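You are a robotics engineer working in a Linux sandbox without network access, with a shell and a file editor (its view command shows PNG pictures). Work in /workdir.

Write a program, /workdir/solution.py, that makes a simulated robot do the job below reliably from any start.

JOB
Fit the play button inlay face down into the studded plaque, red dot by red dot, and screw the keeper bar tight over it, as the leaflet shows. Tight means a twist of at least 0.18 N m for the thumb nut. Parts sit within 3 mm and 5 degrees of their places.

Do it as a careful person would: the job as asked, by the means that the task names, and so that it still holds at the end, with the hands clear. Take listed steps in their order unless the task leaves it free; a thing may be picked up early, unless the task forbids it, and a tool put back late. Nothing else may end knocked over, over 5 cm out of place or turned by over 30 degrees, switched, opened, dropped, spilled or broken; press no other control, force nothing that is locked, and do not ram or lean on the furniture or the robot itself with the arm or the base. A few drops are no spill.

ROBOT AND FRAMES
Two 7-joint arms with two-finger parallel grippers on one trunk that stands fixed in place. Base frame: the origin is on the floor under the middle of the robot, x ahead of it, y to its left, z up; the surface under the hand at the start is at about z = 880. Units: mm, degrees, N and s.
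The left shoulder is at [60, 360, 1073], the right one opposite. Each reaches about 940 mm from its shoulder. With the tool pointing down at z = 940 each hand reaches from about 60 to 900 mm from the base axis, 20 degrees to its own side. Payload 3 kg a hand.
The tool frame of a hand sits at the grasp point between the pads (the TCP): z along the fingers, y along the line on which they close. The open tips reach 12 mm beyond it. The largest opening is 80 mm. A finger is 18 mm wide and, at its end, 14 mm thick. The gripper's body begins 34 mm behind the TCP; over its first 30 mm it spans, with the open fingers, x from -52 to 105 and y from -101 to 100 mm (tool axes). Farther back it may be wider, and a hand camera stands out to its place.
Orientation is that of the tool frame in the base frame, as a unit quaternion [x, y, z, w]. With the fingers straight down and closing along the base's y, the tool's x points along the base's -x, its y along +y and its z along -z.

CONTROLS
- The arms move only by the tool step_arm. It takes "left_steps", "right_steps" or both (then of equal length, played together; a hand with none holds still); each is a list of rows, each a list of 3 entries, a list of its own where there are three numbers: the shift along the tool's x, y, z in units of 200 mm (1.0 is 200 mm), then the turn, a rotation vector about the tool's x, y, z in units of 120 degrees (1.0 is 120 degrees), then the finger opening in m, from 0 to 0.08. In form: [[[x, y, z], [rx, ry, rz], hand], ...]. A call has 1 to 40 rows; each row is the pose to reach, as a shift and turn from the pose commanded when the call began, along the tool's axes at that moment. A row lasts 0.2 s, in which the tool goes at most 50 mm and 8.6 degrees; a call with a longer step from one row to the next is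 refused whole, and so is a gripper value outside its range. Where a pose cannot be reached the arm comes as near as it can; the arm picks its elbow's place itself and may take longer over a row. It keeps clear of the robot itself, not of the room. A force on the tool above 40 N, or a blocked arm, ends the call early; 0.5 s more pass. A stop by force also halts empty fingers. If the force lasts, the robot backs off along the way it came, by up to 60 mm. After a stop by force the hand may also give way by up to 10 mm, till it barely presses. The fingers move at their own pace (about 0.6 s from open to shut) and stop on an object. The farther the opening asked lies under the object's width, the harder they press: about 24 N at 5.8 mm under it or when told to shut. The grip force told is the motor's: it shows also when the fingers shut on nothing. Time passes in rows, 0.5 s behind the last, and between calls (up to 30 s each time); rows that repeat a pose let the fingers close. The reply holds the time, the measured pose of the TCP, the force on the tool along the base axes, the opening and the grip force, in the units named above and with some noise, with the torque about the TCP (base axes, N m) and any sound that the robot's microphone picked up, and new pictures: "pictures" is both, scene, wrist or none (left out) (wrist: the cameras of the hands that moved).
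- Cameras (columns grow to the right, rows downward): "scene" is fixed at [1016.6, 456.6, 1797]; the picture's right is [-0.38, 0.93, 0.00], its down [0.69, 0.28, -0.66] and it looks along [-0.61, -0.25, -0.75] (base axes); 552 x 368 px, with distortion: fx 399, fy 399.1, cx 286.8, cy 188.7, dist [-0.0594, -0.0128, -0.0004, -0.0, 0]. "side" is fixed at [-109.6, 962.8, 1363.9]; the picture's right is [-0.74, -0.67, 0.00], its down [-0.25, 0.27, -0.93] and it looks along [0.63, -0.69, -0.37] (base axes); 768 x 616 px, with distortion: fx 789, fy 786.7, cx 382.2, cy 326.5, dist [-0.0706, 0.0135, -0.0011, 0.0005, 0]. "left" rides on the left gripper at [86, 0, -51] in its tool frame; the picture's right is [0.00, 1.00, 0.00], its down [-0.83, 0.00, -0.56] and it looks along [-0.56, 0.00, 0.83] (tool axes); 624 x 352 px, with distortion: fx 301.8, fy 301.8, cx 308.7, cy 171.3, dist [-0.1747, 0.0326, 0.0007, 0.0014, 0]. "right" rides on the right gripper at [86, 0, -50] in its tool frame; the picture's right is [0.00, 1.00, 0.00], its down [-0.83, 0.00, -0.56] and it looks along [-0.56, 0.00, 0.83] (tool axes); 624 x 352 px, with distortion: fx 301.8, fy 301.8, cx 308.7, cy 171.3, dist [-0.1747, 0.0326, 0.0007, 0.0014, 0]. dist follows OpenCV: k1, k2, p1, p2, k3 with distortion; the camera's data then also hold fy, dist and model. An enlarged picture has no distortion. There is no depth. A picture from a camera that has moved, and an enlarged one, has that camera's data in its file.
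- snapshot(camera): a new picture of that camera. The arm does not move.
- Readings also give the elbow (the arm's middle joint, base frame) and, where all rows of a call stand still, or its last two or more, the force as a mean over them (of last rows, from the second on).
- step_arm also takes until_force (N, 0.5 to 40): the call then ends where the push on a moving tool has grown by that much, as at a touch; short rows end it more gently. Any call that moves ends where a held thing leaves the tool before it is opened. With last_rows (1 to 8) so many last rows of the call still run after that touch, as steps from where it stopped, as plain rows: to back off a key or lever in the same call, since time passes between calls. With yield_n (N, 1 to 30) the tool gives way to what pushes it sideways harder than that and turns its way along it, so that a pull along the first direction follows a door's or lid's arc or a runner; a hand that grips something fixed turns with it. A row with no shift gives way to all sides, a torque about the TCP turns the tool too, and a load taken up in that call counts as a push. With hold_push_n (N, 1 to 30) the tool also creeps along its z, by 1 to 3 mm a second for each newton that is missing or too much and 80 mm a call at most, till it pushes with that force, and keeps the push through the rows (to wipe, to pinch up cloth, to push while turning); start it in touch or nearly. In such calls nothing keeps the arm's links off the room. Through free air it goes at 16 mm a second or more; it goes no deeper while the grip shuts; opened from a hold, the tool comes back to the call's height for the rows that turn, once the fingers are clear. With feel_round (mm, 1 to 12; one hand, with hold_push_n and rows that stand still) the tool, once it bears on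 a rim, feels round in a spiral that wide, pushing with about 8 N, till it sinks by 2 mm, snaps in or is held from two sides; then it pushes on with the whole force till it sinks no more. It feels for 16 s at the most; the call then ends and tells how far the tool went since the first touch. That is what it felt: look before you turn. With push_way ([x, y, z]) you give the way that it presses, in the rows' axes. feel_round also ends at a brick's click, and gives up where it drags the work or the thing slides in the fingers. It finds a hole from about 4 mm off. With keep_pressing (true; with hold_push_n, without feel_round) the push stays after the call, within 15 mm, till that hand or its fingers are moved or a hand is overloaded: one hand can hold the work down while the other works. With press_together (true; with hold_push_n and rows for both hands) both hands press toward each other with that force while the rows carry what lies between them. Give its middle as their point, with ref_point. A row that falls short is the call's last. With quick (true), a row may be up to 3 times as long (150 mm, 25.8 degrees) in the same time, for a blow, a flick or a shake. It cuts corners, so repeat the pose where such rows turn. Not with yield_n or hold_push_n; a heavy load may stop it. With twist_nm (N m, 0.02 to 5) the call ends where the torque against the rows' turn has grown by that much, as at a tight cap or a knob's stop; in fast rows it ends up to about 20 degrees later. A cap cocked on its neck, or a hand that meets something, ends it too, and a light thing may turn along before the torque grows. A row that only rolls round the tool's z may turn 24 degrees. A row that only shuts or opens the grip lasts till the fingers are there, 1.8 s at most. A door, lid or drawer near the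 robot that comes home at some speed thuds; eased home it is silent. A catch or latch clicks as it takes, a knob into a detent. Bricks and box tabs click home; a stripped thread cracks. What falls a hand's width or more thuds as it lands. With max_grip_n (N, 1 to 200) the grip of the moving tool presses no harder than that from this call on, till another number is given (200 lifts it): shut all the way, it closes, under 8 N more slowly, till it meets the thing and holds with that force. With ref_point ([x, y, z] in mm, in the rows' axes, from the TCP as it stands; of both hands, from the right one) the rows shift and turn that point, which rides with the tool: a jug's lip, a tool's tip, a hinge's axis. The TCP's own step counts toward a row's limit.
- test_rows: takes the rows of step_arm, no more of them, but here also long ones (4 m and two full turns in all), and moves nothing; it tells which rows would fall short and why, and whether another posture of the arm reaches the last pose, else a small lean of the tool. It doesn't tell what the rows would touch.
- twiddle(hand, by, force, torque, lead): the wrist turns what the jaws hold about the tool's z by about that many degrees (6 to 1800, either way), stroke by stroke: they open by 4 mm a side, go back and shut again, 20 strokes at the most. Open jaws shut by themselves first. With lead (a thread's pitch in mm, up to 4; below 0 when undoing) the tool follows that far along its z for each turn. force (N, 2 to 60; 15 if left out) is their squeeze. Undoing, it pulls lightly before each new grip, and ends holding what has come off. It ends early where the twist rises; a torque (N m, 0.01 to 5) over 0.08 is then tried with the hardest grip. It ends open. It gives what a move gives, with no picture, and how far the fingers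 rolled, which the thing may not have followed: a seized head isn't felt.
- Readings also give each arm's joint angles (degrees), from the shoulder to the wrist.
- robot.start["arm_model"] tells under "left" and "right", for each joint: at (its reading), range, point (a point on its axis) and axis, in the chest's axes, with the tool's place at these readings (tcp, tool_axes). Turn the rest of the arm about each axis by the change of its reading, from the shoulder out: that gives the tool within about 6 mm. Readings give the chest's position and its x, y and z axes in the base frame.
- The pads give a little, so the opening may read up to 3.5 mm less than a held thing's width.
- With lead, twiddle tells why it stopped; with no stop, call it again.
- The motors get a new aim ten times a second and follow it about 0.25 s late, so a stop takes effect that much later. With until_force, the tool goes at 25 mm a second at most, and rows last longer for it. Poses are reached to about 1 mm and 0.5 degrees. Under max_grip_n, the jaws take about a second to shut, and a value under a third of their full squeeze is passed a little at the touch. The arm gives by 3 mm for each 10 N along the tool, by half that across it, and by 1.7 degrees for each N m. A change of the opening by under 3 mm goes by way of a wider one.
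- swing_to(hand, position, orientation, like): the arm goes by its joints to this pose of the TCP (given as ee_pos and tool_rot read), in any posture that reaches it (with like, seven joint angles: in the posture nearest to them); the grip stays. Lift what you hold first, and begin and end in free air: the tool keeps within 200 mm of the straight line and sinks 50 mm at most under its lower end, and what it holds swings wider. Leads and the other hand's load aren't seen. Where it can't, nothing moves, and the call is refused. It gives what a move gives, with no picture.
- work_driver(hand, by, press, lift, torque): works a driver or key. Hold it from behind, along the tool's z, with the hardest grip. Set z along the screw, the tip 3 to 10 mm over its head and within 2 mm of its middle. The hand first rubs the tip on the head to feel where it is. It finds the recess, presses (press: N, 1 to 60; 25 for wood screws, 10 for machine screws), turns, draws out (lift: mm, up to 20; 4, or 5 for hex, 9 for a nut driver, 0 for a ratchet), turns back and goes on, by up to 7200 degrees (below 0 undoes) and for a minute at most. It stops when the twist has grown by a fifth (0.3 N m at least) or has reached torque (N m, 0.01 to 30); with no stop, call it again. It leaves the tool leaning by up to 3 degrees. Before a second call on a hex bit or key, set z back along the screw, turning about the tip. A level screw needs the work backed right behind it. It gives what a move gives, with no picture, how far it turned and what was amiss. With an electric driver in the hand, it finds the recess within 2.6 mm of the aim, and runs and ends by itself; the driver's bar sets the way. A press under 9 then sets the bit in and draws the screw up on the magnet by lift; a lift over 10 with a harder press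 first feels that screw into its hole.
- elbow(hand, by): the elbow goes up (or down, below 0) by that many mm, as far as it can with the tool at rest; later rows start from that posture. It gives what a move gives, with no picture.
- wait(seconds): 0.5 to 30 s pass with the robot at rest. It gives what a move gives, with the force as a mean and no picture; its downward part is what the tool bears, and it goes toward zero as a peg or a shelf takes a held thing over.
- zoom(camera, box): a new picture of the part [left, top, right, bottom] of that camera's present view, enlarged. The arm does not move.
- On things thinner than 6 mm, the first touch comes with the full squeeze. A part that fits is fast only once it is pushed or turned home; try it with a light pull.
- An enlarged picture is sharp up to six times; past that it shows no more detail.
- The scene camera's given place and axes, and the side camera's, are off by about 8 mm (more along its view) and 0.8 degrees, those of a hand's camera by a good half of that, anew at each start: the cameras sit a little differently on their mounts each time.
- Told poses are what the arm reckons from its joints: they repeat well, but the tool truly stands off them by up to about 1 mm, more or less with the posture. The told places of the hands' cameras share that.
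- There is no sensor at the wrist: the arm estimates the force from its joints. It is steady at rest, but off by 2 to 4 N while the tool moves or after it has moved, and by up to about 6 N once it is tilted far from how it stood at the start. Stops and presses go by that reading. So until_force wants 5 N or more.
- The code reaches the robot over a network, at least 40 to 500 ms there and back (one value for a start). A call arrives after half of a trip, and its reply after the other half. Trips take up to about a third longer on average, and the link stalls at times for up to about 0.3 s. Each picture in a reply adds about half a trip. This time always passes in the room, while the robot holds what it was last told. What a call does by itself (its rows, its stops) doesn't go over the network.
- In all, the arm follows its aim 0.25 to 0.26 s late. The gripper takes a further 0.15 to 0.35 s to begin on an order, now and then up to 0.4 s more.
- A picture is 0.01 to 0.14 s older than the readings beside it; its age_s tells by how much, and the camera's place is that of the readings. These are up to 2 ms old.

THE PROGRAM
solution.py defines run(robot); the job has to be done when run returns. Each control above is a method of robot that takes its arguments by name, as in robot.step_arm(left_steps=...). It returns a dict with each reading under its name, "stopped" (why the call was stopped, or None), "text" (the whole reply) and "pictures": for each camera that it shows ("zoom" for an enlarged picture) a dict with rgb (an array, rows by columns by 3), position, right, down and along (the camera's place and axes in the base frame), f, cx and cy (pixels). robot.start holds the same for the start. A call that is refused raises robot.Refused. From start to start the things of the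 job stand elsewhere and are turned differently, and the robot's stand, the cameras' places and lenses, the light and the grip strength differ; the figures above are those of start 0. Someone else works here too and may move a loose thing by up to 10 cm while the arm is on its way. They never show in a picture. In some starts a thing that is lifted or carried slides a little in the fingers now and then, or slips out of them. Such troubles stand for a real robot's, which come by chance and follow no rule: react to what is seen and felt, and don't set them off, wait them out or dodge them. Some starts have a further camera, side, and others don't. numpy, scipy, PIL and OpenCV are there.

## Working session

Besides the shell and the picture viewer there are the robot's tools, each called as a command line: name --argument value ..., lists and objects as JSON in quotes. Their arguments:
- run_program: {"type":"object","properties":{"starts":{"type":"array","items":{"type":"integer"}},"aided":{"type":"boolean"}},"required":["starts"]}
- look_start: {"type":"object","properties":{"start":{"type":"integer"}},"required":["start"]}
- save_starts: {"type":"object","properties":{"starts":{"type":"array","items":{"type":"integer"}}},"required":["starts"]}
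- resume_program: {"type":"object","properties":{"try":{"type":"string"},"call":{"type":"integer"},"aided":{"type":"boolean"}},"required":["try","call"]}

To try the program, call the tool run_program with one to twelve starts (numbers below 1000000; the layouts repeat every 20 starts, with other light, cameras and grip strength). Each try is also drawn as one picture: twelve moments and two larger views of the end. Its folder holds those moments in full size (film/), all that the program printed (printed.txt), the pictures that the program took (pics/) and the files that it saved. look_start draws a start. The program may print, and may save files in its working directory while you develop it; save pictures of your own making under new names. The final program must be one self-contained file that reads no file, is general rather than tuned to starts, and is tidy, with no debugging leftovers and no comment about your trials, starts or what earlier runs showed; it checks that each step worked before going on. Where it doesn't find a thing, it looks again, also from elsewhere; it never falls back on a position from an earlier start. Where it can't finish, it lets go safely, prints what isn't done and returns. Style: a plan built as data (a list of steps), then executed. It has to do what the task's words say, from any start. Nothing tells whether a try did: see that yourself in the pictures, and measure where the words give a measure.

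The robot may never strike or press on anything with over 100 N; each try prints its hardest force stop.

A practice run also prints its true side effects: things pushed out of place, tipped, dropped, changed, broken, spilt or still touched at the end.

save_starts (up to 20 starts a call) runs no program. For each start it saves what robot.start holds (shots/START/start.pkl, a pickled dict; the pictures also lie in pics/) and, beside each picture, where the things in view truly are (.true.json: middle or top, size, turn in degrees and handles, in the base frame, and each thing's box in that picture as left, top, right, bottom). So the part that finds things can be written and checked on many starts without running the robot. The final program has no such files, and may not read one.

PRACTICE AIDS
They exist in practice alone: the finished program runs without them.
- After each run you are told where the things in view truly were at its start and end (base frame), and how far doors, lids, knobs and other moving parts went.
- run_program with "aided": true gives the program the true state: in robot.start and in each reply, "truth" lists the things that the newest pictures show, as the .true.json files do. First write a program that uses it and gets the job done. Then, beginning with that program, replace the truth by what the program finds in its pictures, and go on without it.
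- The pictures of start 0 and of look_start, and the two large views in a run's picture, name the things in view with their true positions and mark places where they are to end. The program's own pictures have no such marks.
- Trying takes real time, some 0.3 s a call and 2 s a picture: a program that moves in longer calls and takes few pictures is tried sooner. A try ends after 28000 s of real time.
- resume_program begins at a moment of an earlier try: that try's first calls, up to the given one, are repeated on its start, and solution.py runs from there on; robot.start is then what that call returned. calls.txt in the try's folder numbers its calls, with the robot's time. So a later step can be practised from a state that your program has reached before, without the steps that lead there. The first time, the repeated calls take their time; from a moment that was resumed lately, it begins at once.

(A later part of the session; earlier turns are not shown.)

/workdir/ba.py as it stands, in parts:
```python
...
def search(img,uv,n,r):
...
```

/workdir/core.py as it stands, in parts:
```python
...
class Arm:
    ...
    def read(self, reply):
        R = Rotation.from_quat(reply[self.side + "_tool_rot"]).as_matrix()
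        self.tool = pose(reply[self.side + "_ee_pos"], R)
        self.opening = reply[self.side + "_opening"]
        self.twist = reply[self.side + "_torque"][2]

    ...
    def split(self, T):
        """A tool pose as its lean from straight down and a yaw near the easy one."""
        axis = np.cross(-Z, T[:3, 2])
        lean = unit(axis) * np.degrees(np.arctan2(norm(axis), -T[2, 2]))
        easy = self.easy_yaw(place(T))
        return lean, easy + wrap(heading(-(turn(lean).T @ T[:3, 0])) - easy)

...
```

```bash
cd /workdir; ./LL runs/031_start256 0 83 | head -100; ls runs/031_start256 runs/031_start256/fits | head -60; cat dev.py
```

```text
1 find_plaque>move l 2.9 [480.4, 400.2, 1249.6] yaw 0 tl 0 Fz -0.1 op 79.9 0.2 
2 find_plaque>tr r 5.7 [579.3, -61.5, 1285.3] yaw 0 tl 15 Fz -1.6 op 79.9 0.0 
   TRUE [('lay', [605, 95, 908], -90, 0), ('bar', [637, -274, 899], -170, 0), ('nut', [503, -305, 901], -136, 0), ('nut', [624, -350, 890], 140, 39)]
   scan plaque [(1.1, [634, -78], 0)]
## done: find the plaque
4 calibrate>tr r 9.2 [625.8, -80.1, 1095.1] yaw 6 tl 0 Fz -0.9 op 79.9 0.1 
6 calibrate>tr r 11.2 [620.4, -85.7, 1026.8] yaw 26 tl 18 Fz -3.6 op 79.9 0.2 
8 calibrate>tr r 15.0 [618.6, -45, 1017.4] yaw 116 tl 8 Fz -2 op 79.9 0.0 
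   scan plaque [(1.04, [632, -78], 0)]
   scan plaque [(0.92, [632, -78], 0)]
   scan plaque [(1.09, [628, -78], 0)]
   scan plaque [(1.05, [630, -79], 0)]
   scan plaque [(0.96, [630, -79], 0)]
   scan plaque [(1.11, [630, -79], 0)]
   FIT1 c9 calibrate plaque [630.3 -79.8 914.2] yaw -0.0 tilt 0.0 q 0.91 s 531
## done: measure it with the right camera
10 calibrate>use>park>tr r 22.1 [479.2, -100.1, 1250.1] yaw 0 tl 0 Fz -2.6 op 79.9 0.0 
11 calibrate>use>park>move r 24.5 [479.9, -400.6, 1249.4] yaw -0 tl 0 Fz -1.1 op 79.9 0.0 
12 calibrate>use>move l 26.9 [480.2, 100.3, 1250] yaw 0 tl 0 Fz -0.5 op 79.9 0.0 
13 calibrate>tr l 29.2 [622, -77.9, 1095.4] yaw -18 tl 0 Fz -1.2 op 79.9 0.0 
15 calibrate>tr l 31.2 [617.5, -70.1, 1026.5] yaw -38 tl 18 Fz 0.3 op 79.9 0.1 
17 calibrate>tr l 35.0 [608, -108.4, 1017.2] yaw -128 tl 8 Fz -0.4 op 79.9 0.1 
   scan plaque [(1.1, [636, -74], 0)]
   scan plaque [(0.99, [638, -76], 0)]
   scan plaque [(1.13, [632, -86], 0)]
   scan plaque [(1.08, [630, -78], 0)]
   scan plaque [(0.99, [630, -78], 0)]
   scan plaque [(1.09, [630, -78], 0)]
   FIT2 c18 calibrate plaque [630.3 -78.7 914. ] yaw 0.1 tilt 0.1 q 0.88 s 533
## done: measure it with the left camera
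19 inspect>use>park>tr l 42.4 [479.9, 100.7, 1250.6] yaw 0 tl 0 Fz -2.6 op 79.9 0.1 
20 inspect>use>park>move l 44.6 [480, 400.4, 1250] yaw -0 tl 0 Fz -0.8 op 79.9 0.0 
21 inspect>use>move r 47.0 [479.3, -100, 1249.9] yaw -0 tl 0 Fz -1.9 op 79.9 0.0 
22 inspect>tr r 49.9 [649.4, -307.4, 990.6] yaw 60 tl 16 Fz -1.9 op 79.9 0.1 
   scan nut [(1.3, [624, -350], 0)]
24 inspect>tr r 52.3 [626.8, -346.6, 1002.5] yaw 60 tl 8 Fz -4.1 op 79.9 0.2 
   scan nut [(1.26, [628, -348], 0)]
   FIT3 c25 inspect nut [ 624.5 -349.9  890.2] yaw -136.0 tilt 38.3 q 0.85 s 85
   FIT4 c25 inspect nut [ 624.5 -352.2  893.3] yaw -136.1 tilt 141.9 q 0.50 s 43
26 pick>tr r 59.4 [624.4, -355.1, 972.4] yaw -90 tl 0 Fz -3.3 op 37.7 0.0 
27 pick>feel r 62.2 [624.1, -355.7, 920.8] yaw -90 tl 0 Fz -2.3 op 37.7 0.1 
   FIT5 c28 pick>confirm nut [ 624.6 -350.8  890.3] yaw -135.7 tilt 38.4 q 0.81 s 18
29 pick>settle>move r 63.7 [624.6, -356.5, 920.8] yaw -90 tl 0 Fz -2.3 op 37.7 0.0 
30 pick>feel r 66.5 [624.5, -356, 898.2] yaw -90 tl 0 Fz -3.9 op 37.7 0.1 
   FIT6 c31 pick>confirm nut [ 624.8 -350.9  890.2] yaw -135.8 tilt 38.4 q 0.89 s 20
32 pick>take>fingers r 68.3 [624.4, -356.1, 898.1] yaw -90 tl 0 Fz -4.2 op 24.6 25.5 
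33 pick>move r 69.6 [624.3, -356.1, 909.6] yaw -90 tl 0 Fz -6.2 op 24.6 25.8 
34 pick>tr r 71.0 [624.1, -356.1, 972.1] yaw -90 tl 0 Fz -3.7 op 24.6 26.2 
   TRUE [('lay', [605, 95, 908], -90, 0), ('bar', [637, -274, 899], -170, 0), ('nut', [503, -305, 901], -136, 0), ('nut', [624, -351, 964], 140, 39)]
   FIT7 c35 measure_load nut [ 624.3 -351.4  963.9] yaw -90.3 tilt 39.5 q 0.86 s 18
36 travel>move r 73.3 [639.8, -444.9, 972.7] yaw -90 tl 0 Fz -4.4 op 24.6 26.1 
37 move r 75.3 [639.5, -445.1, 905.2] yaw -90 tl 0 Fz -1.9 op 24.6 26.4 
38 feel r 77.4 [639.9, -444.9, 897.4] yaw -90 tl 0 Fz -2.2 op 24.6 25.7 ["ST 7  FORCE
39 fingers r 78.7 [639.9, -444.8, 897.4] yaw -90 tl 0 Fz -2.3 op 39.6 0.0 
40 travel>move r 79.9 [639.6, -445.1, 972.2] yaw -90 tl 0 Fz -3.5 op 39.6 0.1 
## STAGED [640, -445, 886]
## done: stage
runs/031_start256:
__pycache__
calls.txt
core_used.py
dbg.txt
film
film.png
fits
pics
printed.txt
solution.py

runs/031_start256/fits:
001.jpg
001.pkl
002.jpg
002.pkl
003.jpg
003.pkl
004.jpg
004.pkl
005.jpg
005.pkl
006.jpg
006.pkl
007.jpg
007.pkl
008.jpg
008.pkl
009.jpg
009.pkl
010.jpg
010.pkl
011.jpg
011.pkl
012.jpg
012.pkl
013.jpg
013.pkl
014.jpg
014.pkl
015.jpg
015.pkl
016.jpg
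016.pkl
017.jpg
017.pkl
018.jpg
018.pkl
019.jpg
019.pkl
020.jpg
020.pkl
021.jpg
021.pkl
022.jpg
022.pkl
023.jpg
023.pkl
024.jpg
import sys,os,pickle,traceback,time,shutil,importlib.util
import numpy as np, cv2
shutil.copy('/workdir/core.py','core_used.py')
spec=importlib.util.spec_from_file_location('core','core_used.py'); core=importlib.util.module_from_spec(spec); sys.modules['core']=core; spec.loader.exec_module(core)
from core import *
np.set_printoptions(suppress=True,linewidth=250)
START=int(os.getcwd().split('start')[-1].split('_')[0])
F=open('dbg.txt','w',buffering=1); NOTES=[]; N=[0]; CALL=[0]; TM=[0]
def log(*a,**k): print(*a,file=F,**k)
def note(*a):
    t=' '.join(map(str,a)); log('##',t)
    if not t.startswith('done') and ' sits ' not in t: NOTES.append(f'[{TM[0]:.0f}s] '+t)
core.print=note
def who():
    return '>'.join(f.name for f in traceback.extract_stack() if f.filename.endswith('core_used.py') and f.name not in('run','send','follow','polish','<listcomp>','<lambda>'))
def desc(T): return f'{place(T).round(1)} yaw {heading(T[:3,0]):.1f} tilt {tilt(T):.1f}'
class Proxy:
    def __init__(s,r): s.r=r; s.start=r.start; s.Refused=r.Refused
    def step_arm(s,**k):
        CALL[0]+=1; r=s.r.step_arm(**k); sd='left' if 'left_steps' in k else 'right'; TM[0]=r['t']
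        extra=[l[:160] for l in r['text'].split('\n') if not l.startswith(('left_','right_','chest','t:','head pan')) and 'joints allow' not in l and 'stops so far' not in l]
        R=Rotation.from_quat(r[sd+'_tool_rot']).as_matrix()
        log(CALL[0],who(),sd[0],r['t'],r[sd+'_ee_pos'],'yaw %.0f tl %.0f'%(heading(-R[:,0]),np.degrees(np.arccos(np.clip(-R[2,2],-1,1)))),'F',r[sd+'_ft_force'],'Tz',r[sd+'_torque'][2],'op',r[sd+'_opening'],r[sd+'_gripper_force'],'j7',round(r[sd+'_joint angles'][6]),extra or '',end='')
        return r
    def pic(s,r):
        CALL[0]+=1
        if 'truth' in r: log('   TRUE',[(t['name'][-3:],t['centre'],t['yaw'],t['tilt']) for t in r['truth'] if t['name'] in('thumb nut','keeper bar','play button inlay')])
        return r
    def zoom(s,**k): return s.pic(s.r.zoom(**k))
    def snapshot(s,**k): return s.pic(s.r.snapshot(**k))
    def __getattr__(s,n):
        f=getattr(s.r,n)
        def g(**k):
            CALL[0]+=1; r=f(**k); log(CALL[0],n,k,[l[:150] for l in r['text'].split('\n') if not l.startswith(('left_','right_','chest'))]); return r
        return g
def overlay(v,edges,T):
    im=np.clip(v.rgb*1.2,0,255).astype(np.uint8)[...,::-1].copy()
    P,_,m,w,s=read_edges(v,edges,T,1)
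    for a,q in zip(v.project(P),s): cv2.circle(im,tuple(a.round().astype(int).tolist()),1,(0,255,0) if q>.4 else (255,0,255),-1)
    return im
def keep(views,edges,fit,name,extra):
    N[0]+=1; os.makedirs('fits',exist_ok=True)
    log(f'   FIT{N[0]} c{CALL[0]}',who(),name,desc(fit.pose),'q %.2f s %.0f'%(fit.quality,fit.score))
    cv2.imwrite(f'fits/{N[0]:03d}.jpg',np.hstack([overlay(v,edges,fit.pose) for v in views]))
    pickle.dump(([dict(rgb=v.rgb.astype(np.uint8),told=v.told,mount=v.mount.copy(),focal=v.focal,middle=v.middle,size=v.size,bend=v.bend,blockers=v.blockers) for v in views],name,fit.pose,extra,who()),open(f'fits/{N[0]:03d}.pkl','wb'))
_fp,_rf,_sc=core.fit_part,core.refine,core.scan; depth=[0]
def fp(views,kind,guesses,slack,axes=None):
    depth[0]+=1; f=_fp(views,kind,guesses,slack,axes); depth[0]-=1; keep(views,kind.edges,f,kind.name,(guesses,slack,axes)); return f
def rf(views,edges,*a,**k):
    f=_rf(views,edges,*a,**k)
    if not depth[0]: keep(views,edges,f,'plaque',a)
    return f
def sc(view,kind,*a,**k):
    r=_sc(view,kind,*a,**k)
    if 'slope' not in k or k['slope'][2,2]>0.999: log('   scan',kind.name,[(round(float(s),2),place(T)[:2].round().tolist(),round(heading(T[:3,0]))) for s,T in r])
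    return r
core.fit_part,core.refine,core.scan=fp,rf,sc
_send=core.Arm.send
def send(self,*a,**k):
    try: return _send(self,*a,**k)
    finally: log(' lag',(place(self.tool)-place(self.aim)).round(1))
core.Arm.send=send
def run(robot):
    t=time.process_time()
    try: core.run(Proxy(robot))
    except Exception: NOTES.append(traceback.format_exc()[-700:]); log(traceback.format_exc())
    print('; '.join(n.replace('; trying again','').replace('the ','').replace('fingers met something','blocked').replace(' left fingers','!').replace('keeper ','').replace('thumb ','') for n in NOTES if 'bears' not in n)); print('twists',[n.split()[-3] for n in NOTES if 'bears' in n],end=' '); print('t',TM[0],'cpu',round(time.process_time()-t))
# ---- twist experiment
_stroke=core.Job.stroke; LAST={}
_sa=Proxy.step_arm
def sa(s,**k):
    r=_sa(s,**k); LAST['truth']=r.get('truth'); return r
Proxy.step_arm=sa
def stroke(self,seat,degrees,**o):
    r=_stroke(self,seat,degrees,**o); tr=LAST['truth'] or []
    nuts=[t for t in tr if t['name']=='thumb nut']; pl=[t['yaw'] for t in tr if t['name']=='studded plaque']
    if nuts:
        n=min(nuts,key=lambda t:norm(np.subtract(t['centre'],place(self.arm.tool))))
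        log('   STROKE',degrees,'%.2f'%r[1],'nutyaw',n['yaw'],'z',n['centre'][2],'plaque',pl)
    return r
core.Job.stroke=stroke

# ---- drop injection: start -> (kind, where, fraction, number of plan steps to run)
import json
DROPS=json.load(open('/workdir/drops.json')); DROP=DROPS.get(str(START)); JOB=[None]
_init=core.Job.__init__
def init(self,r): _init(self,r); JOB[0]=self
core.Job.__init__=init
if DROP:
    todo=[list(d) for d in DROP[1:]]; core.PLAN[:]=core.PLAN[:DROP[0]]
    def sa2(s,**k):
        arm=JOB[0].arm; key=arm.side+'_steps'
        if todo and arm.load and arm.load.name.endswith(todo[0][0]) and todo[0][1] in who() and key in k and len(k[key])>2:
            rows=k[key]; n=min(int(todo.pop(0)[2]*len(rows)),len(rows)-1); rows+=[list(rows[-1]) for _ in range(max(0,n+8-len(rows)))]
            for r in rows[n:n+4]: r[2]=(arm.opening+8)/1000
            log('   DROP at row',n)
        return sa(s,**k)
    Proxy.step_arm=sa2

# ---- placed drops: ["bar", "at", x, y, yaw, z]
_ins=core.Job.insert
def ins(self,seat):
    arm=self.arm
    if DROP and todo and todo[0][1]=='at' and arm.load.name.endswith(todo[0][0]):
        _,_,x,y,yaw,z=todo.pop(0); opts=[]
        for spin in (0,180):
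            T=self.plaque@pose((x,y,z),turn(Z,yaw+spin))@inv(arm.held); opts.append(T)
        T=min(opts,key=lambda T:arm.strain(T)+abs(arm.split(T)[1]-arm.split(arm.aim)[1])/200)
        self.travel(T); arm.move(T,step=15); name=arm.load.name; arm.fingers(arm.opening+10)
        log('   DROP placed'); raise Retry(f'PLACED {name} {x} {y} {yaw}')
    return _ins(self,seat)
core.Job.insert=ins
_drag=core.Job.drag
def drag(self,kind,T):
    r=_drag(self,kind,T); note('DRAG',(place(r)-place(T)).round()[:2]); return r
core.Job.drag=drag
```

```bash
cd /workdir; python3 -c "
import cv2,numpy as np
ims=[cv2.imread(f'runs/031_start256/fits/{n:03d}.jpg') for n in (13,14,23,29)]
print([i.shape for i in ims])
h=max(i.shape[0] for i in ims);w=max(i.shape[1] for i in ims)
ims=[cv2.copyMakeBorder(i,0,h-i.shape[0],0,w-i.shape[1],0) for i in ims]
cv2.imwrite('v/m.png',np.vstack([np.hstack(ims[:2]),np.hstack(ims[2:])]))"; grep -n "measure_plaque" runs/031_start256/dbg.txt | head -30; sed -n 1,5p runs/031_start256/printed.txt | cut -c1-600; grep -n "^65 \|^63 \|^64 \|^66 " runs/031_start256/dbg.txt
```

```text
[(350, 624, 3), (350, 624, 3), (350, 624, 3), (350, 624, 3)]
103:   FIT13 c62 install>insert>measure_plaque plaque [630.6 -79.2 914.3] yaw 0.0 tilt 0.1 q 0.87 s 91
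111:   FIT14 c69 install>sits>measure_plaque plaque [631.6 -79.6 914.1] yaw -0.7 tilt 0.1 q 0.26 s -13
155:   FIT23 c94 install>insert>measure_plaque plaque [631.  -79.4 914.2] yaw -0.6 tilt 0.1 q 0.40 s 16
187:   FIT29 c117 install>insert>measure_plaque plaque [631.  -79.1 914.4] yaw -0.2 tilt 0.1 q 0.44 s 21
219:   FIT35 c140 install>insert>measure_plaque plaque [631.4 -78.6 914.4] yaw -0.1 tilt 0.1 q 0.40 s 16
251:   FIT41 c163 install>insert>measure_plaque plaque [631.1 -78.8 914.4] yaw -0.2 tilt 0.1 q 0.41 s 17
283:   FIT47 c186 install>insert>measure_plaque plaque [631.3 -79.  914.3] yaw -0.2 tilt 0.1 q 0.43 s 21
315:   FIT53 c209 install>insert>measure_plaque plaque [631.1 -79.2 914.3] yaw -0.2 tilt 0.1 q 0.42 s 18
346:   FIT59 c231 install>insert>measure_plaque plaque [631.1 -78.8 914.3] yaw -0.2 tilt 0.1 q 0.40 s 16
377:   FIT65 c253 install>insert>measure_plaque plaque [631.3 -79.1 914.2] yaw -0.4 tilt 0.1 q 0.43 s 21
409:   FIT71 c276 install>insert>measure_plaque plaque [631.2 -78.7 914.4] yaw -0.2 tilt 0.1 q 0.42 s 19
441:   FIT77 c299 install>insert>measure_plaque plaque [631.3 -78.4 914.3] yaw -0.2 tilt 0.1 q 0.39 s 15
473:   FIT83 c322 install>insert>measure_plaque plaque [631.4 -78.7 914.3] yaw -0.1 tilt 0.1 q 0.43 s 20
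505:   FIT89 c345 install>insert>measure_plaque plaque [631.2 -78.5 914.4] yaw -0.1 tilt 0.1 q 0.40 s 15
537:   FIT95 c368 install>insert>measure_plaque plaque [631.1 -79.  914.4] yaw -0.3 tilt 0.1 q 0.42 s 20
569:   FIT101 c391 install>insert>measure_plaque plaque [630.9 -78.8 914.5] yaw -0.2 tilt 0.1 q 0.40 s 16
601:   FIT107 c414 install>insert>measure_plaque plaque [631.2 -78.7 914.3] yaw -0.2 tilt 0.1 q 0.41 s 17
633:   FIT113 c437 install>insert>measure_plaque plaque [631.1 -79.1 914.4] yaw -0.3 tilt 0.1 q 0.42 s 18
665:   FIT119 c460 install>insert>measure_plaque plaque [631.3 -78.9 914.3] yaw -0.3 tilt 0.1 q 0.44 s 21
697:   FIT125 c483 install>insert>measure_plaque plaque [631.4 -78.8 914.3] yaw -0.2 tilt 0.1 q 0.42 s 19
729:   FIT131 c506 install>insert>measure_plaque plaque [631.4 -78.7 914.3] yaw -0.2 tilt 0.1 q 0.43 s 20
761:   FIT137 c529 install>insert>measure_plaque plaque [631.2 -79.  914.3] yaw -0.3 tilt 0.1 q 0.44 s 22
793:   FIT143 c552 install>insert>measure_plaque plaque [631.3 -78.8 914.2] yaw 0.0 tilt 0.1 q 0.41 s 17
825:   FIT149 c575 install>insert>measure_plaque plaque [631.  -78.9 914.3] yaw -0.1 tilt 0.1 q 0.40 s 15
857:   FIT155 c598 install>insert>measure_plaque plaque [631.1 -79.2 914.3] yaw -0.4 tilt 0.1 q 0.44 s 22
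[80s] STAGED [640, -445, 886]; [140s] inlay does not sit right; [204s] plaque is not seen where it was; [234s] plaque is not seen where it was; [264s] plaque is not seen where it was; [294s] plaque is not seen where it was; [324s] plaque is not seen where it was; [353s] plaque is not seen where it was; [382s] plaque is not seen where it was; [411s] plaque is not seen where it was; [441s] plaque is not seen where it was; [471s] plaque is not seen where it was; [501s] plaque is not seen where it was; [531s] plaque is not seen where it was; [561s] plaque is not seen where it was; [591s] plaque is
twists [] t 876.2 cpu 130
104:63 install>insert>settle>move l 131.6 [629.6, -80.1, 931.3] yaw -90 tl 10 F [-0.8, 0.0, -0.4] Tz -0.02 op 53.3 26.4 j7 -44  lag [-1.3  0.4 -1.2]
105:64 install>insert>settle>move l 132.6 [630.1, -79.5, 931.0] yaw -90 tl 10 F [-1.1, 0.2, -0.8] Tz 0.07 op 53.3 26.0 j7 -44  lag [-1.6  1.2 -1.5]
106:65 install>insert>feel l 135.8 [630.7, -80.1, 918.4] yaw -90 tl 10 F [-0.9, -0.9, 0.0] Tz 0.0 op 53.3 25.9 j7 -44 ["stopped in row 13 (left hand): the force on the tool changed by as much as was asked; the commanded pose now lies on the row's line, as far along as the tool go"] lag [-1.   0.6  0. ]
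107:66 install>insert>fingers l 137.3 [630.7, -80.1, 918.4] yaw -90 tl 10 F [-1.2, -0.8, -0.2] Tz -0.02 op 56.7 0.0 j7 -44  lag [-1.   0.6  0. ]
```

View /workdir/v/m.png

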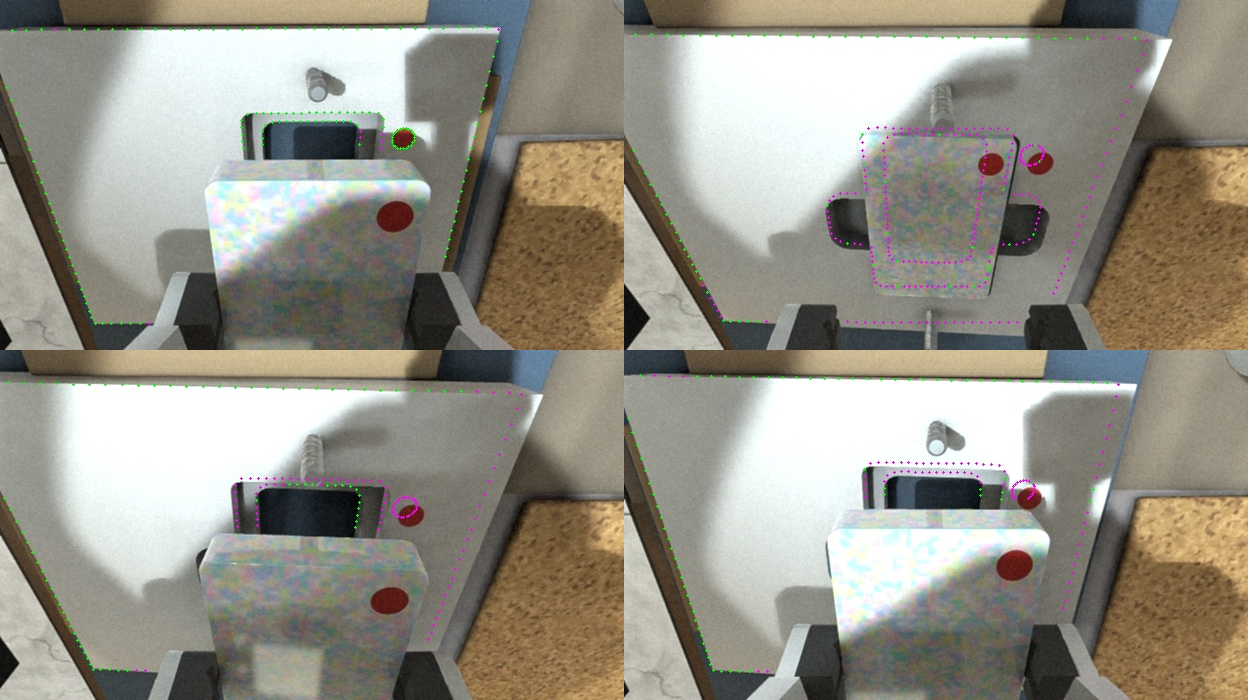

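```bash
cd /workdir; for d in runs/02[4-9]_* runs/03*_* runs/019_*; do [ -f $d/dbg.txt ] && grep -m1 -A2 -E "insert>fingers .* op 5[4-9]" $d/dbg.txt | head -2 | awk -v d=$d '{printf "%s ", (NR==1? d:"")} {for(i=1;i<=NF;i++){ if($i=="op") printf "op %s ",$(i+1); if($i=="tl") printf "tl %s ",$(i+1); if($i=="F") printf "F %s%s%s ",$(i+1),$(i+2),$(i+3)}} END{print ""}'; done | grep op; sed -n 107,109p runs/031_start256/dbg.txt; ls runs/031_start256/film; grep -n -i "plaque" runs/031_start256/printed.txt | tail -3 | cut -c1-300
```

```text
runs/025_start207 tl 0 F [0.1,0.1,-0.9] op 57.2  tl 0 F [-0.4,0.8,-2.6] op 59.4 
runs/026_start207 tl 10 F [0.1,0.2,-1.3] op 56.9  tl 10 F [0.3,-0.9,-2.4] op 59.8 
runs/026_start210 tl 10 F [-0.3,-0.4,-0.2] op 59.2  tl 10 F [0.3,-0.9,-0.3] op 59.2 
runs/026_start215 tl 10 F [-0.1,0.6,0.7] op 57.6  tl 10 F [-0.1,0.4,0.4] op 59.4 
runs/026_start217 tl 10 F [-0.9,-0.3,0.4] op 59.5  tl 10 F [-0.4,-0.6,-0.6] op 59.5 
runs/027_start129 tl 10 F [-0.1,-0.6,1.3] op 57.3  tl 10 F [-0.1,-0.2,-1.1] op 59.3 
runs/027_start208 tl 10 F [0.7,-1.4,0.1] op 59.5  tl 10 F [1.1,-0.4,-0.8] op 59.5 
runs/027_start217 tl 10 F [0.4,0.3,0.2] op 59.5  tl 10 F [-0.3,-2.3,-0.4] op 59.5 
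runs/027_start219 tl 10 F [-1.1,0.1,0.8] op 59.5  tl 10 F [0.1,0.1,-1.6] op 59.5 
runs/031_start246 tl 10 F [0.9,-2.2,0.6] op 59.6  tl 10 F [-0.1,-1.6,-0.1] op 59.6 
runs/031_start256 tl 10 F [-1.2,-0.8,-0.2] op 56.7  tl 10 F [-1.2,-0.4,-1.7] op 58.7 
runs/031_start268 tl 10 F [1.1,-1.4,1.0] op 59.5  tl 10 F [0.2,-0.9,-0.9] op 59.5 
66 install>insert>fingers l 137.3 [630.7, -80.1, 918.4] yaw -90 tl 10 F [-1.2, -0.8, -0.2] Tz -0.02 op 56.7 0.0 j7 -44  lag [-1.   0.6  0. ]
67 install>insert>travel>move l 139.0 [630.4, -80.4, 971.7] yaw -90 tl 10 F [-1.2, -0.4, -1.7] Tz -0.18 op 58.7 0.1 j7 -45  lag [-1.3  0.3 -0.6]
68 install>sits>travel>move l 140.2 [629.3, -79.0, 972.7] yaw -90 tl 0 F [-0.4, 0.3, 0.1] Tz 0.03 op 58.7 0.0 j7 -48  lag [-1.3  0.2  0.4]
00_0s.png
01_29s.png
02_73s.png
03_111s.png
04_174s.png
05_219s.png
06_305s.png
07_377s.png
08_519s.png
09_642s.png
10_830s.png
11_876s.png
1:[80s] STAGED [640, -445, 886]; [140s] inlay does not sit right; [204s] plaque is not seen where it was; [234s] plaque is not seen where it was; [264s] plaque is not seen where it was; [294s] plaque is not seen where it was; [324s] plaque is not seen where it was; [353s] plaque is not seen where it
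```

```bash
cd /workdir; ./LL runs/031_start249 40 95 | cut -c1-200; tail -5 runs/031_start249/dbg.txt | cut -c1-300
```

```text
19 inspect>tr l 40.9 [403.4, 142.3, 1001.6] yaw -120 tl 16 Fz 1.5 op 80.0 0.0 
   TRUE [('lay', [505, 245, 908], -90, 0), ('bar', [505, -65, 899], 0, 0), ('nut', [496, -200, 892], 22, 56), ('nut', [428, 185, 901], -60, 0)]
   scan nut [(0.96, [430, 181], 0)]
21 inspect>tr l 42.8 [428.4, 177.3, 1014.3] yaw -120 tl 8 Fz 0.3 op 80.0 0.0 
   scan nut [(1.28, [426, 181], 0)]
   FIT3 c22 inspect nut [427.7 184.8 901.2] yaw 179.8 tilt 1.0 q 0.88 s 79
   FIT4 c22 inspect nut [427.6 184.9 905.1] yaw 179.8 tilt 178.0 q 0.53 s 52
23 pick>tr l 46.2 [427.2, 185.1, 971.3] yaw -105 tl 0 Fz 0.4 op 37.8 0.0 
24 pick>feel l 49.0 [427.8, 185.2, 926.4] yaw -105 tl 0 Fz 1.7 op 37.8 0.0 
   FIT5 c25 pick>confirm nut [427.3 184.5 901.3] yaw 179.8 tilt 1.0 q 0.85 s 42
26 pick>settle>move l 50.8 [427.3, 184.3, 926.3] yaw -105 tl 0 Fz 0.1 op 37.8 0.1 
27 pick>feel l 52.9 [427.4, 184.5, 910.8] yaw -105 tl 0 Fz 1.2 op 37.8 0.0 
   FIT6 c28 pick>confirm nut [427.5 184.5 901.2] yaw 179.8 tilt 0.9 q 0.85 s 42
29 pick>take>fingers l 55.0 [427.3, 184.5, 910.8] yaw -105 tl 0 Fz 1.3 op 24.6 39.1 
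30 pick>move l 56.3 [427.3, 184.5, 922.9] yaw -105 tl 0 Fz -1.4 op 24.6 39.1 
31 pick>tr l 57.7 [427, 184.4, 971.6] yaw -105 tl 0 Fz -0.5 op 24.6 38.7 
   TRUE [('lay', [505, 245, 908], -90, 0), ('bar', [505, -65, 899], 0, 0), ('nut', [496, -200, 892], 22, 56), ('nut', [427, 185, 962], -60, 0)]
   FIT7 c32 measure_load nut [426.6 184.6 962. ] yaw -105.0 tilt 0.6 q 0.73 s 32
33 travel>move l 63.3 [449.5, 273.1, 971.5] yaw 59 tl 0 Fz -0.2 op 24.6 39.1 
34 travel>move l 64.7 [451.9, 282.3, 971.5] yaw 75 tl 0 Fz -0.2 op 24.6 39.0 
35 move l 66.6 [452.3, 282.1, 926] yaw 75 tl 0 Fz 1.5 op 24.6 38.7 ['ST 6  the force on the tool passed its limit at 40 N (the readings are from after the stop); the commanded pose is now the measured
## staging the left arm was stopped on its way
36 let_go>set_down>tr l 71.5 [450.2, 89.3, 971.6] yaw -74 tl 1 Fz 0.4 op 24.6 38.7 
37 let_go>set_down>tr l 72.9 [450.2, 69.4, 971.7] yaw -90 tl 1 Fz -0.3 op 24.6 38.8 
38 let_go>set_down>move l 74.4 [449.7, 69.7, 941.8] yaw -90 tl 1 Fz 1.3 op 24.6 39.5 
39 let_go>set_down>feel l 76.9 [450.5, 69.1, 929.8] yaw -90 tl 1 Fz 1.2 op 24.6 38.9 ["ST 9  FORCE
40 let_go>set_down>fingers l 78.6 [449.5, 69.7, 929.8] yaw -90 tl 1 Fz -0.2 op 38.7 0.1 
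41 let_go>set_down>tr l 79.7 [450.1, 69.9, 971.8] yaw -90 tl 1 Fz 0.7 op 38.7 0.1 
42 inspect>tr l 81.2 [428.1, 135.6, 1001.4] yaw -90 tl 16 Fz -0.2 op 38.7 0.1 
   TRUE [('lay', [505, 245, 908], -90, 0), ('bar', [505, -65, 899], 0, 0), ('nut', [496, -200, 892], 22, 56), ('nut', [450, 70, 920], -46, 0)]
   scan nut [(0.12, [448, 155], 0)]
Traceback (most recent call last):
  File "/workdir/dev.py", line 65, in run
    try: core.run(Proxy(robot))
         ~~~~~~~~^^^^^^^^^^^^^^
  File "/workdir/runs/031_start249/core_used.py", line 1291, in run
    action(job, *arguments)
    ~~~~~~^^^^^^^^^^^^^^^^^
  File "/workdir/probe3.py", line 12, in stage
    T=job.inspect(NUT,pose(src)); job.pick(RIGHT_STUD,T,[]); job.measure_load()
                                  ~~~~~~~~^^^^^^^^^^^^^^^^^
  File "/workdir/runs/031_start249/core_used.py", line 916, in pick
    kind, lie = seat.kind, self.lie(seat.kind, T)
                           ~~~~~~~~^^^^^^^^^^^^^^
  File "/workdir/runs/031_start249/core_used.py", line 880, in lie
    lean = np.degrees(np.arcsin(min(norm(T[2, :2]) if kind is NUT else abs(T[2, 1]), 1)))
                                         ~^^^^^^^
TypeError: 'NoneType' object is not subscriptable

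  File "/workdir/runs/031_start249/core_used.py", line 880, in lie
    lean = np.degrees(np.arcsin(min(norm(T[2, :2]) if kind is NUT else abs(T[2, 1]), 1)))
                                         ~^^^^^^^
TypeError: 'NoneType' object is not subscriptable
```

```bash
cd /workdir; python3 - <<'E'
import glob,re
for f in sorted(glob.glob('runs/*/dbg.txt')):
    L=open(f).read().split('\n')
    for i,l in enumerate(L):
        m=re.match(r'\d+ \S*insert>fingers (\w) ([\d.]+) (\[.*?\]) yaw (\S+) tl (\d+) F (\[.*?\]) Tz (\S+) op ([\d.]+)',l)
        if m and 54<float(m[8])<63:
            prev=[x for x in L[:i] if re.match(r'\d+ ',x)][-1]; nxt=[x for x in L[i+1:] if re.match(r'\d+ ',x)][:1]
            t0=float(prev.split()[3]); 
            pl=[x for x in L[:i] if 'measure_plaque' in x][-1]
            p=[float(v) for v in re.search(r'plaque \[(.*?)\]',pl)[1].split()]
            tc=eval(m[3])
            nop=re.search(r'op ([\d.]+)',nxt[0])[1] if nxt else ''
            print(f[5:-8],m[1],'yaw',m[4],'tl',m[5],'dt %.1f'%(float(m[2])-t0),'op',m[8],'->',nop,'d',[round(a-b,1) for a,b in zip(tc,p)],m[6])
E
```

```text
012_start0 l yaw -90 tl 0 dt 1.5 op 56.6 -> 59.3 d [0.2, 0.5, 4.7] [0.0, -0.1, -0.2]
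012_start1 l yaw -90 tl 0 dt 1.2 op 56.6 -> 61.4 d [-0.6, 0.3, 4.9] [0.4, -0.7, 2.7]
012_start11 l yaw -90 tl 0 dt 1.3 op 59.4 -> 59.4 d [0.9, 0.2, 5.1] [1.7, 0.3, -0.4]
012_start14 l yaw -90 tl 0 dt 1.5 op 59.4 -> 59.4 d [-0.2, 0.8, 4.9] [-0.1, -1.6, 1.3]
012_start4 l yaw -90 tl 0 dt 1.4 op 59.1 -> 59.1 d [-0.7, 0.7, 4.7] [0.4, 1.0, 0.6]
014_start42 l yaw -90 tl 0 dt 1.3 op 56.5 -> 58.5 d [0.2, 0.2, 4.6] [-0.1, -0.9, 1.2]
014_start43 l yaw -90 tl 0 dt 1.3 op 59.5 -> 59.5 d [-0.9, -0.5, 4.9] [0.9, 0.9, -0.1]
014_start45 l yaw -90 tl 0 dt 1.2 op 59.3 -> 59.3 d [0.7, 0.9, 5.5] [-0.8, 0.8, -0.7]
014_start46 l yaw -90 tl 0 dt 1.5 op 59.1 -> 59.1 d [0.6, 0.8, 4.8] [1.1, -1.2, 1.6]
014_start47 l yaw -90 tl 0 dt 1.3 op 59.2 -> 59.2 d [0.3, 0.1, 5.4] [-1.5, 1.1, 0.8]
014_start48 l yaw -90 tl 0 dt 1.5 op 59.5 -> 59.5 d [0.7, -0.2, 5.3] [0.3, -1.0, 2.2]
014_start49 l yaw -90 tl 0 dt 1.3 op 59.4 -> 59.4 d [0.8, -0.1, 5.3] [-0.7, 1.7, 0.7]
014_start50 l yaw -90 tl 0 dt 1.2 op 59.7 -> 59.7 d [0.3, -0.3, 4.8] [2.1, 0.7, 0.6]
014_start52 l yaw -90 tl 0 dt 1.7 op 58.7 -> 58.7 d [0.1, -0.1, 5.4] [0.9, -1.8, 0.4]
014_start53 l yaw -90 tl 0 dt 1.7 op 59.2 -> 59.2 d [0.5, 0.2, 4.6] [-0.2, 0.1, -0.2]
014_start55 l yaw -90 tl 0 dt 1.6 op 59.1 -> 59.1 d [-0.1, 0.4, 8.7] [0.3, 1.4, 0.1]
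014_start56 l yaw -90 tl 0 dt 1.5 op 59.3 -> 59.3 d [1.0, -0.2, 4.9] [-0.4, 0.7, 0.7]
015_start57 l yaw -90 tl 0 dt 2.3 op 57.6 -> 58.8 d [0.5, -0.1, 4.8] [-0.1, -0.4, 0.9]
015_start59 l yaw -90 tl 0 dt 1.2 op 57.6 -> 59.1 d [0.9, 0.7, 4.9] [0.6, -0.6, -1.7]
015_start60 l yaw -90 tl 0 dt 1.3 op 59.4 -> 59.4 d [0.1, -0.6, 5.2] [1.1, 0.7, 1.8]
015_start61 l yaw -90 tl 0 dt 1.7 op 59.4 -> 59.4 d [0.3, 0.1, 4.5] [1.0, 1.5, 0.8]
015_start64 l yaw -90 tl 0 dt 1.3 op 59.5 -> 59.5 d [-0.1, -0.5, 4.5] [-1.1, -1.5, -0.5]
015_start67 l yaw -90 tl 0 dt 1.7 op 59.3 -> 59.3 d [-0.5, 0.4, 5.6] [-0.1, 1.1, 3.5]
015_start69 l yaw -90 tl 0 dt 1.2 op 59.3 -> 59.3 d [1.2, 0.5, 5.0] [1.2, -1.1, -0.8]
015_start70 l yaw -90 tl 0 dt 1.1 op 59.4 -> 59.4 d [0.4, 1.0, 4.1] [-1.6, -1.8, 0.8]
015_start71 l yaw -90 tl 0 dt 1.3 op 59.4 -> 59.4 d [0.4, -0.3, 4.4] [0.5, 3.7, 0.8]
015_start72 l yaw -90 tl 0 dt 1.2 op 59.4 -> 59.4 d [-0.6, 1.1, 4.8] [0.5, -0.8, 0.9]
015_start74 l yaw -90 tl 0 dt 1.6 op 59.0 -> 59.0 d [0.1, 0.5, 5.3] [0.4, 0.7, 1.1]
016_start80 l yaw -90 tl 1 dt 1.5 op 59.4 -> 59.4 d [0.5, 0.3, 5.9] [-0.8, 0.5, 0.6]
016_start83 r yaw 90 tl 0 dt 1.6 op 59.3 -> 59.3 d [0.3, 0.8, 4.2] [0.3, -1.3, -0.9]
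016_start86 l yaw -90 tl 0 dt 1.3 op 59.5 -> 59.5 d [0.5, -0.5, 4.8] [2.2, 1.0, -0.4]
016_start93 l yaw -90 tl 0 dt 1.3 op 59.1 -> 59.1 d [0.6, 0.0, 5.1] [-0.6, 0.7, -0.2]
016_start96 l yaw -90 tl 0 dt 1.3 op 58.8 -> 58.8 d [0.5, -0.9, 8.8] [-0.1, -0.5, -0.7]
016_start97 l yaw -90 tl 0 dt 1.3 op 59.6 -> 59.6 d [0.2, 0.8, 4.6] [0.3, -0.2, 1.4]
017_start102 l yaw -91 tl 2 dt 1.2 op 59.4 -> 59.4 d [1.3, -0.2, 10.1] [3.4, 0.1, 3.0]
017_start103 l yaw -90 tl 0 dt 1.4 op 59.7 -> 59.7 d [0.7, -0.6, 5.1] [-0.9, -2.5, 2.9]
017_start83 r yaw 90 tl 3 dt 1.4 op 59.3 -> 59.3 d [1.1, 2.0, 11.8] [-0.1, -0.4, -0.2]
017_start93 l yaw -90 tl 0 dt 1.3 op 59.1 -> 59.1 d [0.5, 0.3, 5.2] [-1.3, -1.1, -0.1]
017_start95 l yaw -90 tl 1 dt 1.2 op 59.0 -> 59.0 d [0.0, 0.8, 10.8] [0.5, 0.5, -2.1]
017_start96 l yaw -90 tl 0 dt 1.5 op 59.1 -> 59.1 d [0.4, -0.6, 5.3] [-0.1, -2.6, -0.3]
017_start97 l yaw -90 tl 0 dt 1.3 op 59.6 -> 59.6 d [0.9, -0.3, 4.6] [-1.4, -0.9, 1.9]
018_start102 l yaw -90 tl 3 dt 1.2 op 59.4 -> 59.4 d [0.5, -1.6, 5.0] [1.9, 1.2, 0.9]
018_start108 l yaw -90 tl 0 dt 1.9 op 59.5 -> 59.5 d [0.3, 0.7, 4.8] [-0.5, -0.1, 1.2]
018_start82 l yaw -90 tl 0 dt 1.6 op 59.2 -> 59.2 d [-0.2, 0.0, 4.9] [0.1, 0.3, 1.3]
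018_start85 l yaw -90 tl 0 dt 1.5 op 59.2 -> 59.2 d [1.0, -0.9, 11.2] [-1.2, 2.1, -0.6]
018_start96 l yaw -90 tl 0 dt 1.6 op 58.8 -> 58.8 d [0.5, -0.3, 11.7] [-0.7, -1.3, -1.5]
020_start120 l yaw -90 tl 0 dt 1.3 op 59.4 -> 59.4 d [0.5, -1.3, 7.2] [0.6, 0.0, 0.9]
020_start121 l yaw -90 tl 1 dt 1.6 op 59.0 -> 59.0 d [-1.4, -0.7, 8.7] [-1.0, 0.1, 0.0]
020_start124 l yaw -90 tl 0 dt 1.2 op 59.4 -> 59.4 d [0.4, 0.0, 5.4] [1.7, 0.0, 2.5]
020_start125 l yaw -90 tl 0 dt 1.3 op 59.1 -> 59.1 d [0.3, -0.6, 5.1] [2.1, 2.4, 0.6]
020_start129 l yaw -90 tl 0 dt 2.1 op 57.5 -> 59.3 d [0.3, -0.2, 4.6] [0.9, -0.2, 1.0]
020_start86 l yaw -90 tl 0 dt 1.4 op 59.5 -> 59.5 d [0.5, -0.9, 6.5] [1.2, -0.2, 1.1]
021_start140 l yaw -90 tl 0 dt 1.3 op 59.2 -> 59.2 d [0.7, -0.9, 9.7] [-0.8, 0.9, 1.0]
021_start142 l yaw -90 tl 0 dt 1.2 op 59.3 -> 59.3 d [-0.1, -0.1, 5.1] [-0.4, 1.3, -0.9]
021_start147 l yaw -90 tl 0 dt 1.4 op 59.2 -> 59.2 d [-0.2, -0.1, 4.7] [-1.1, 0.8, -0.7]
021_start148 l yaw -90 tl 0 dt 1.5 op 59.3 -> 59.3 d [0.5, -1.2, 5.0] [-0.6, -0.2, -0.5]
021_start153 l yaw -90 tl 0 dt 1.3 op 59.3 -> 59.3 d [-0.2, 0.0, 5.6] [-0.8, -1.8, 2.8]
021_start155 l yaw -90 tl 0 dt 1.5 op 59.1 -> 59.1 d [0.3, 1.0, 4.8] [1.2, 0.1, 2.2]
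021_start162 l yaw -91 tl 0 dt 1.4 op 56.9 -> 58.8 d [1.1, -0.5, 5.6] [0.0, -1.8, 1.0]
022_start160 l yaw -90 tl 0 dt 1.2 op 59.4 -> 59.4 d [0.4, 0.8, 5.3] [-0.1, 0.6, 0.5]
022_start165 l yaw -90 tl 1 dt 1.3 op 59.2 -> 59.2 d [-0.4, -0.2, 4.4] [-0.4, 0.4, 2.2]
022_start166 l yaw -90 tl 0 dt 1.5 op 59.2 -> 59.2 d [0.4, 0.2, 5.5] [0.6, 0.8, 0.4]
022_start169 l yaw -90 tl 0 dt 1.3 op 59.5 -> 59.5 d [0.1, -0.5, 5.0] [0.7, 0.1, 0.8]
022_start173 l yaw -90 tl 0 dt 1.4 op 59.1 -> 59.1 d [-0.1, -0.7, 5.0] [0.6, -0.1, -0.6]
022_start175 l yaw -90 tl 0 dt 1.2 op 59.2 -> 59.2 d [0.9, 0.0, 5.1] [1.4, -1.3, 0.7]
022_start177 l yaw -90 tl 0 dt 1.6 op 59.2 -> 59.2 d [1.0, 1.0, 5.9] [0.0, 1.1, 0.5]
022_start179 l yaw -90 tl 0 dt 1.7 op 59.3 -> 59.3 d [0.4, 1.0, 5.4] [0.6, 1.3, 0.7]
023_start180 l yaw -90 tl 0 dt 1.9 op 59.1 -> 59.1 d [0.3, -0.4, 4.6] [0.7, -1.6, 0.3]
023_start182 l yaw -90 tl 0 dt 1.3 op 57.5 -> 61.5 d [1.1, 0.1, 4.8] [-0.5, 0.2, -0.4]
023_start184 l yaw -90 tl 0 dt 1.4 op 59.3 -> 59.3 d [-0.2, 0.4, 5.2] [0.3, -0.2, 0.6]
023_start187 l yaw -90 tl 0 dt 1.6 op 58.9 -> 58.9 d [0.1, 0.5, 10.3] [-0.4, -1.1, 1.4]
023_start190 l yaw -90 tl 0 dt 1.6 op 59.4 -> 59.4 d [-0.1, 0.4, 5.1] [-0.8, -0.2, 1.0]
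023_start192 l yaw -90 tl 0 dt 1.6 op 59.2 -> 59.2 d [0.7, 1.2, 5.9] [-2.0, -0.1, -1.0]
023_start195 l yaw -90 tl 0 dt 1.5 op 59.4 -> 59.4 d [0.0, 0.1, 5.1] [0.8, -2.3, -0.7]
025_start207 l yaw -90 tl 0 dt 2.7 op 57.2 -> 59.4 d [0.4, 0.5, 4.9] [0.1, 0.1, -0.9]
026_start207 l yaw -90 tl 10 dt 2.3 op 56.9 -> 59.8 d [0.0, -1.3, 4.4] [0.1, 0.2, -1.3]
026_start210 l yaw -90 tl 10 dt 2.0 op 59.2 -> 59.2 d [0.8, -1.7, 4.7] [-0.3, -0.4, -0.2]
026_start215 l yaw -90 tl 10 dt 1.6 op 57.6 -> 59.4 d [0.1, -2.1, 4.8] [-0.1, 0.6, 0.7]
026_start217 l yaw -90 tl 10 dt 1.5 op 59.5 -> 59.5 d [0.3, -2.0, 5.2] [-0.9, -0.3, 0.4]
027_start129 l yaw -90 tl 10 dt 2.1 op 57.3 -> 59.3 d [0.1, -1.1, 4.7] [-0.1, -0.6, 1.3]
027_start208 l yaw -90 tl 10 dt 1.3 op 59.5 -> 59.5 d [1.1, -1.9, 4.9] [0.7, -1.4, 0.1]
027_start217 l yaw -90 tl 10 dt 1.2 op 59.5 -> 59.5 d [0.5, -1.8, 5.5] [0.4, 0.3, 0.2]
027_start219 l yaw -90 tl 10 dt 1.5 op 59.5 -> 59.5 d [0.7, -0.5, 5.3] [-1.1, 0.1, 0.8]
031_start246 l yaw -90 tl 10 dt 1.5 op 59.6 -> 59.6 d [1.6, -1.4, 5.2] [0.9, -2.2, 0.6]
031_start256 l yaw -90 tl 10 dt 1.5 op 56.7 -> 58.7 d [0.1, -0.9, 4.1] [-1.2, -0.8, -0.2]
031_start268 l yaw -90 tl 10 dt 1.8 op 59.5 -> 59.5 d [-0.2, -2.4, 4.7] [1.1, -1.4, 1.0]
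```

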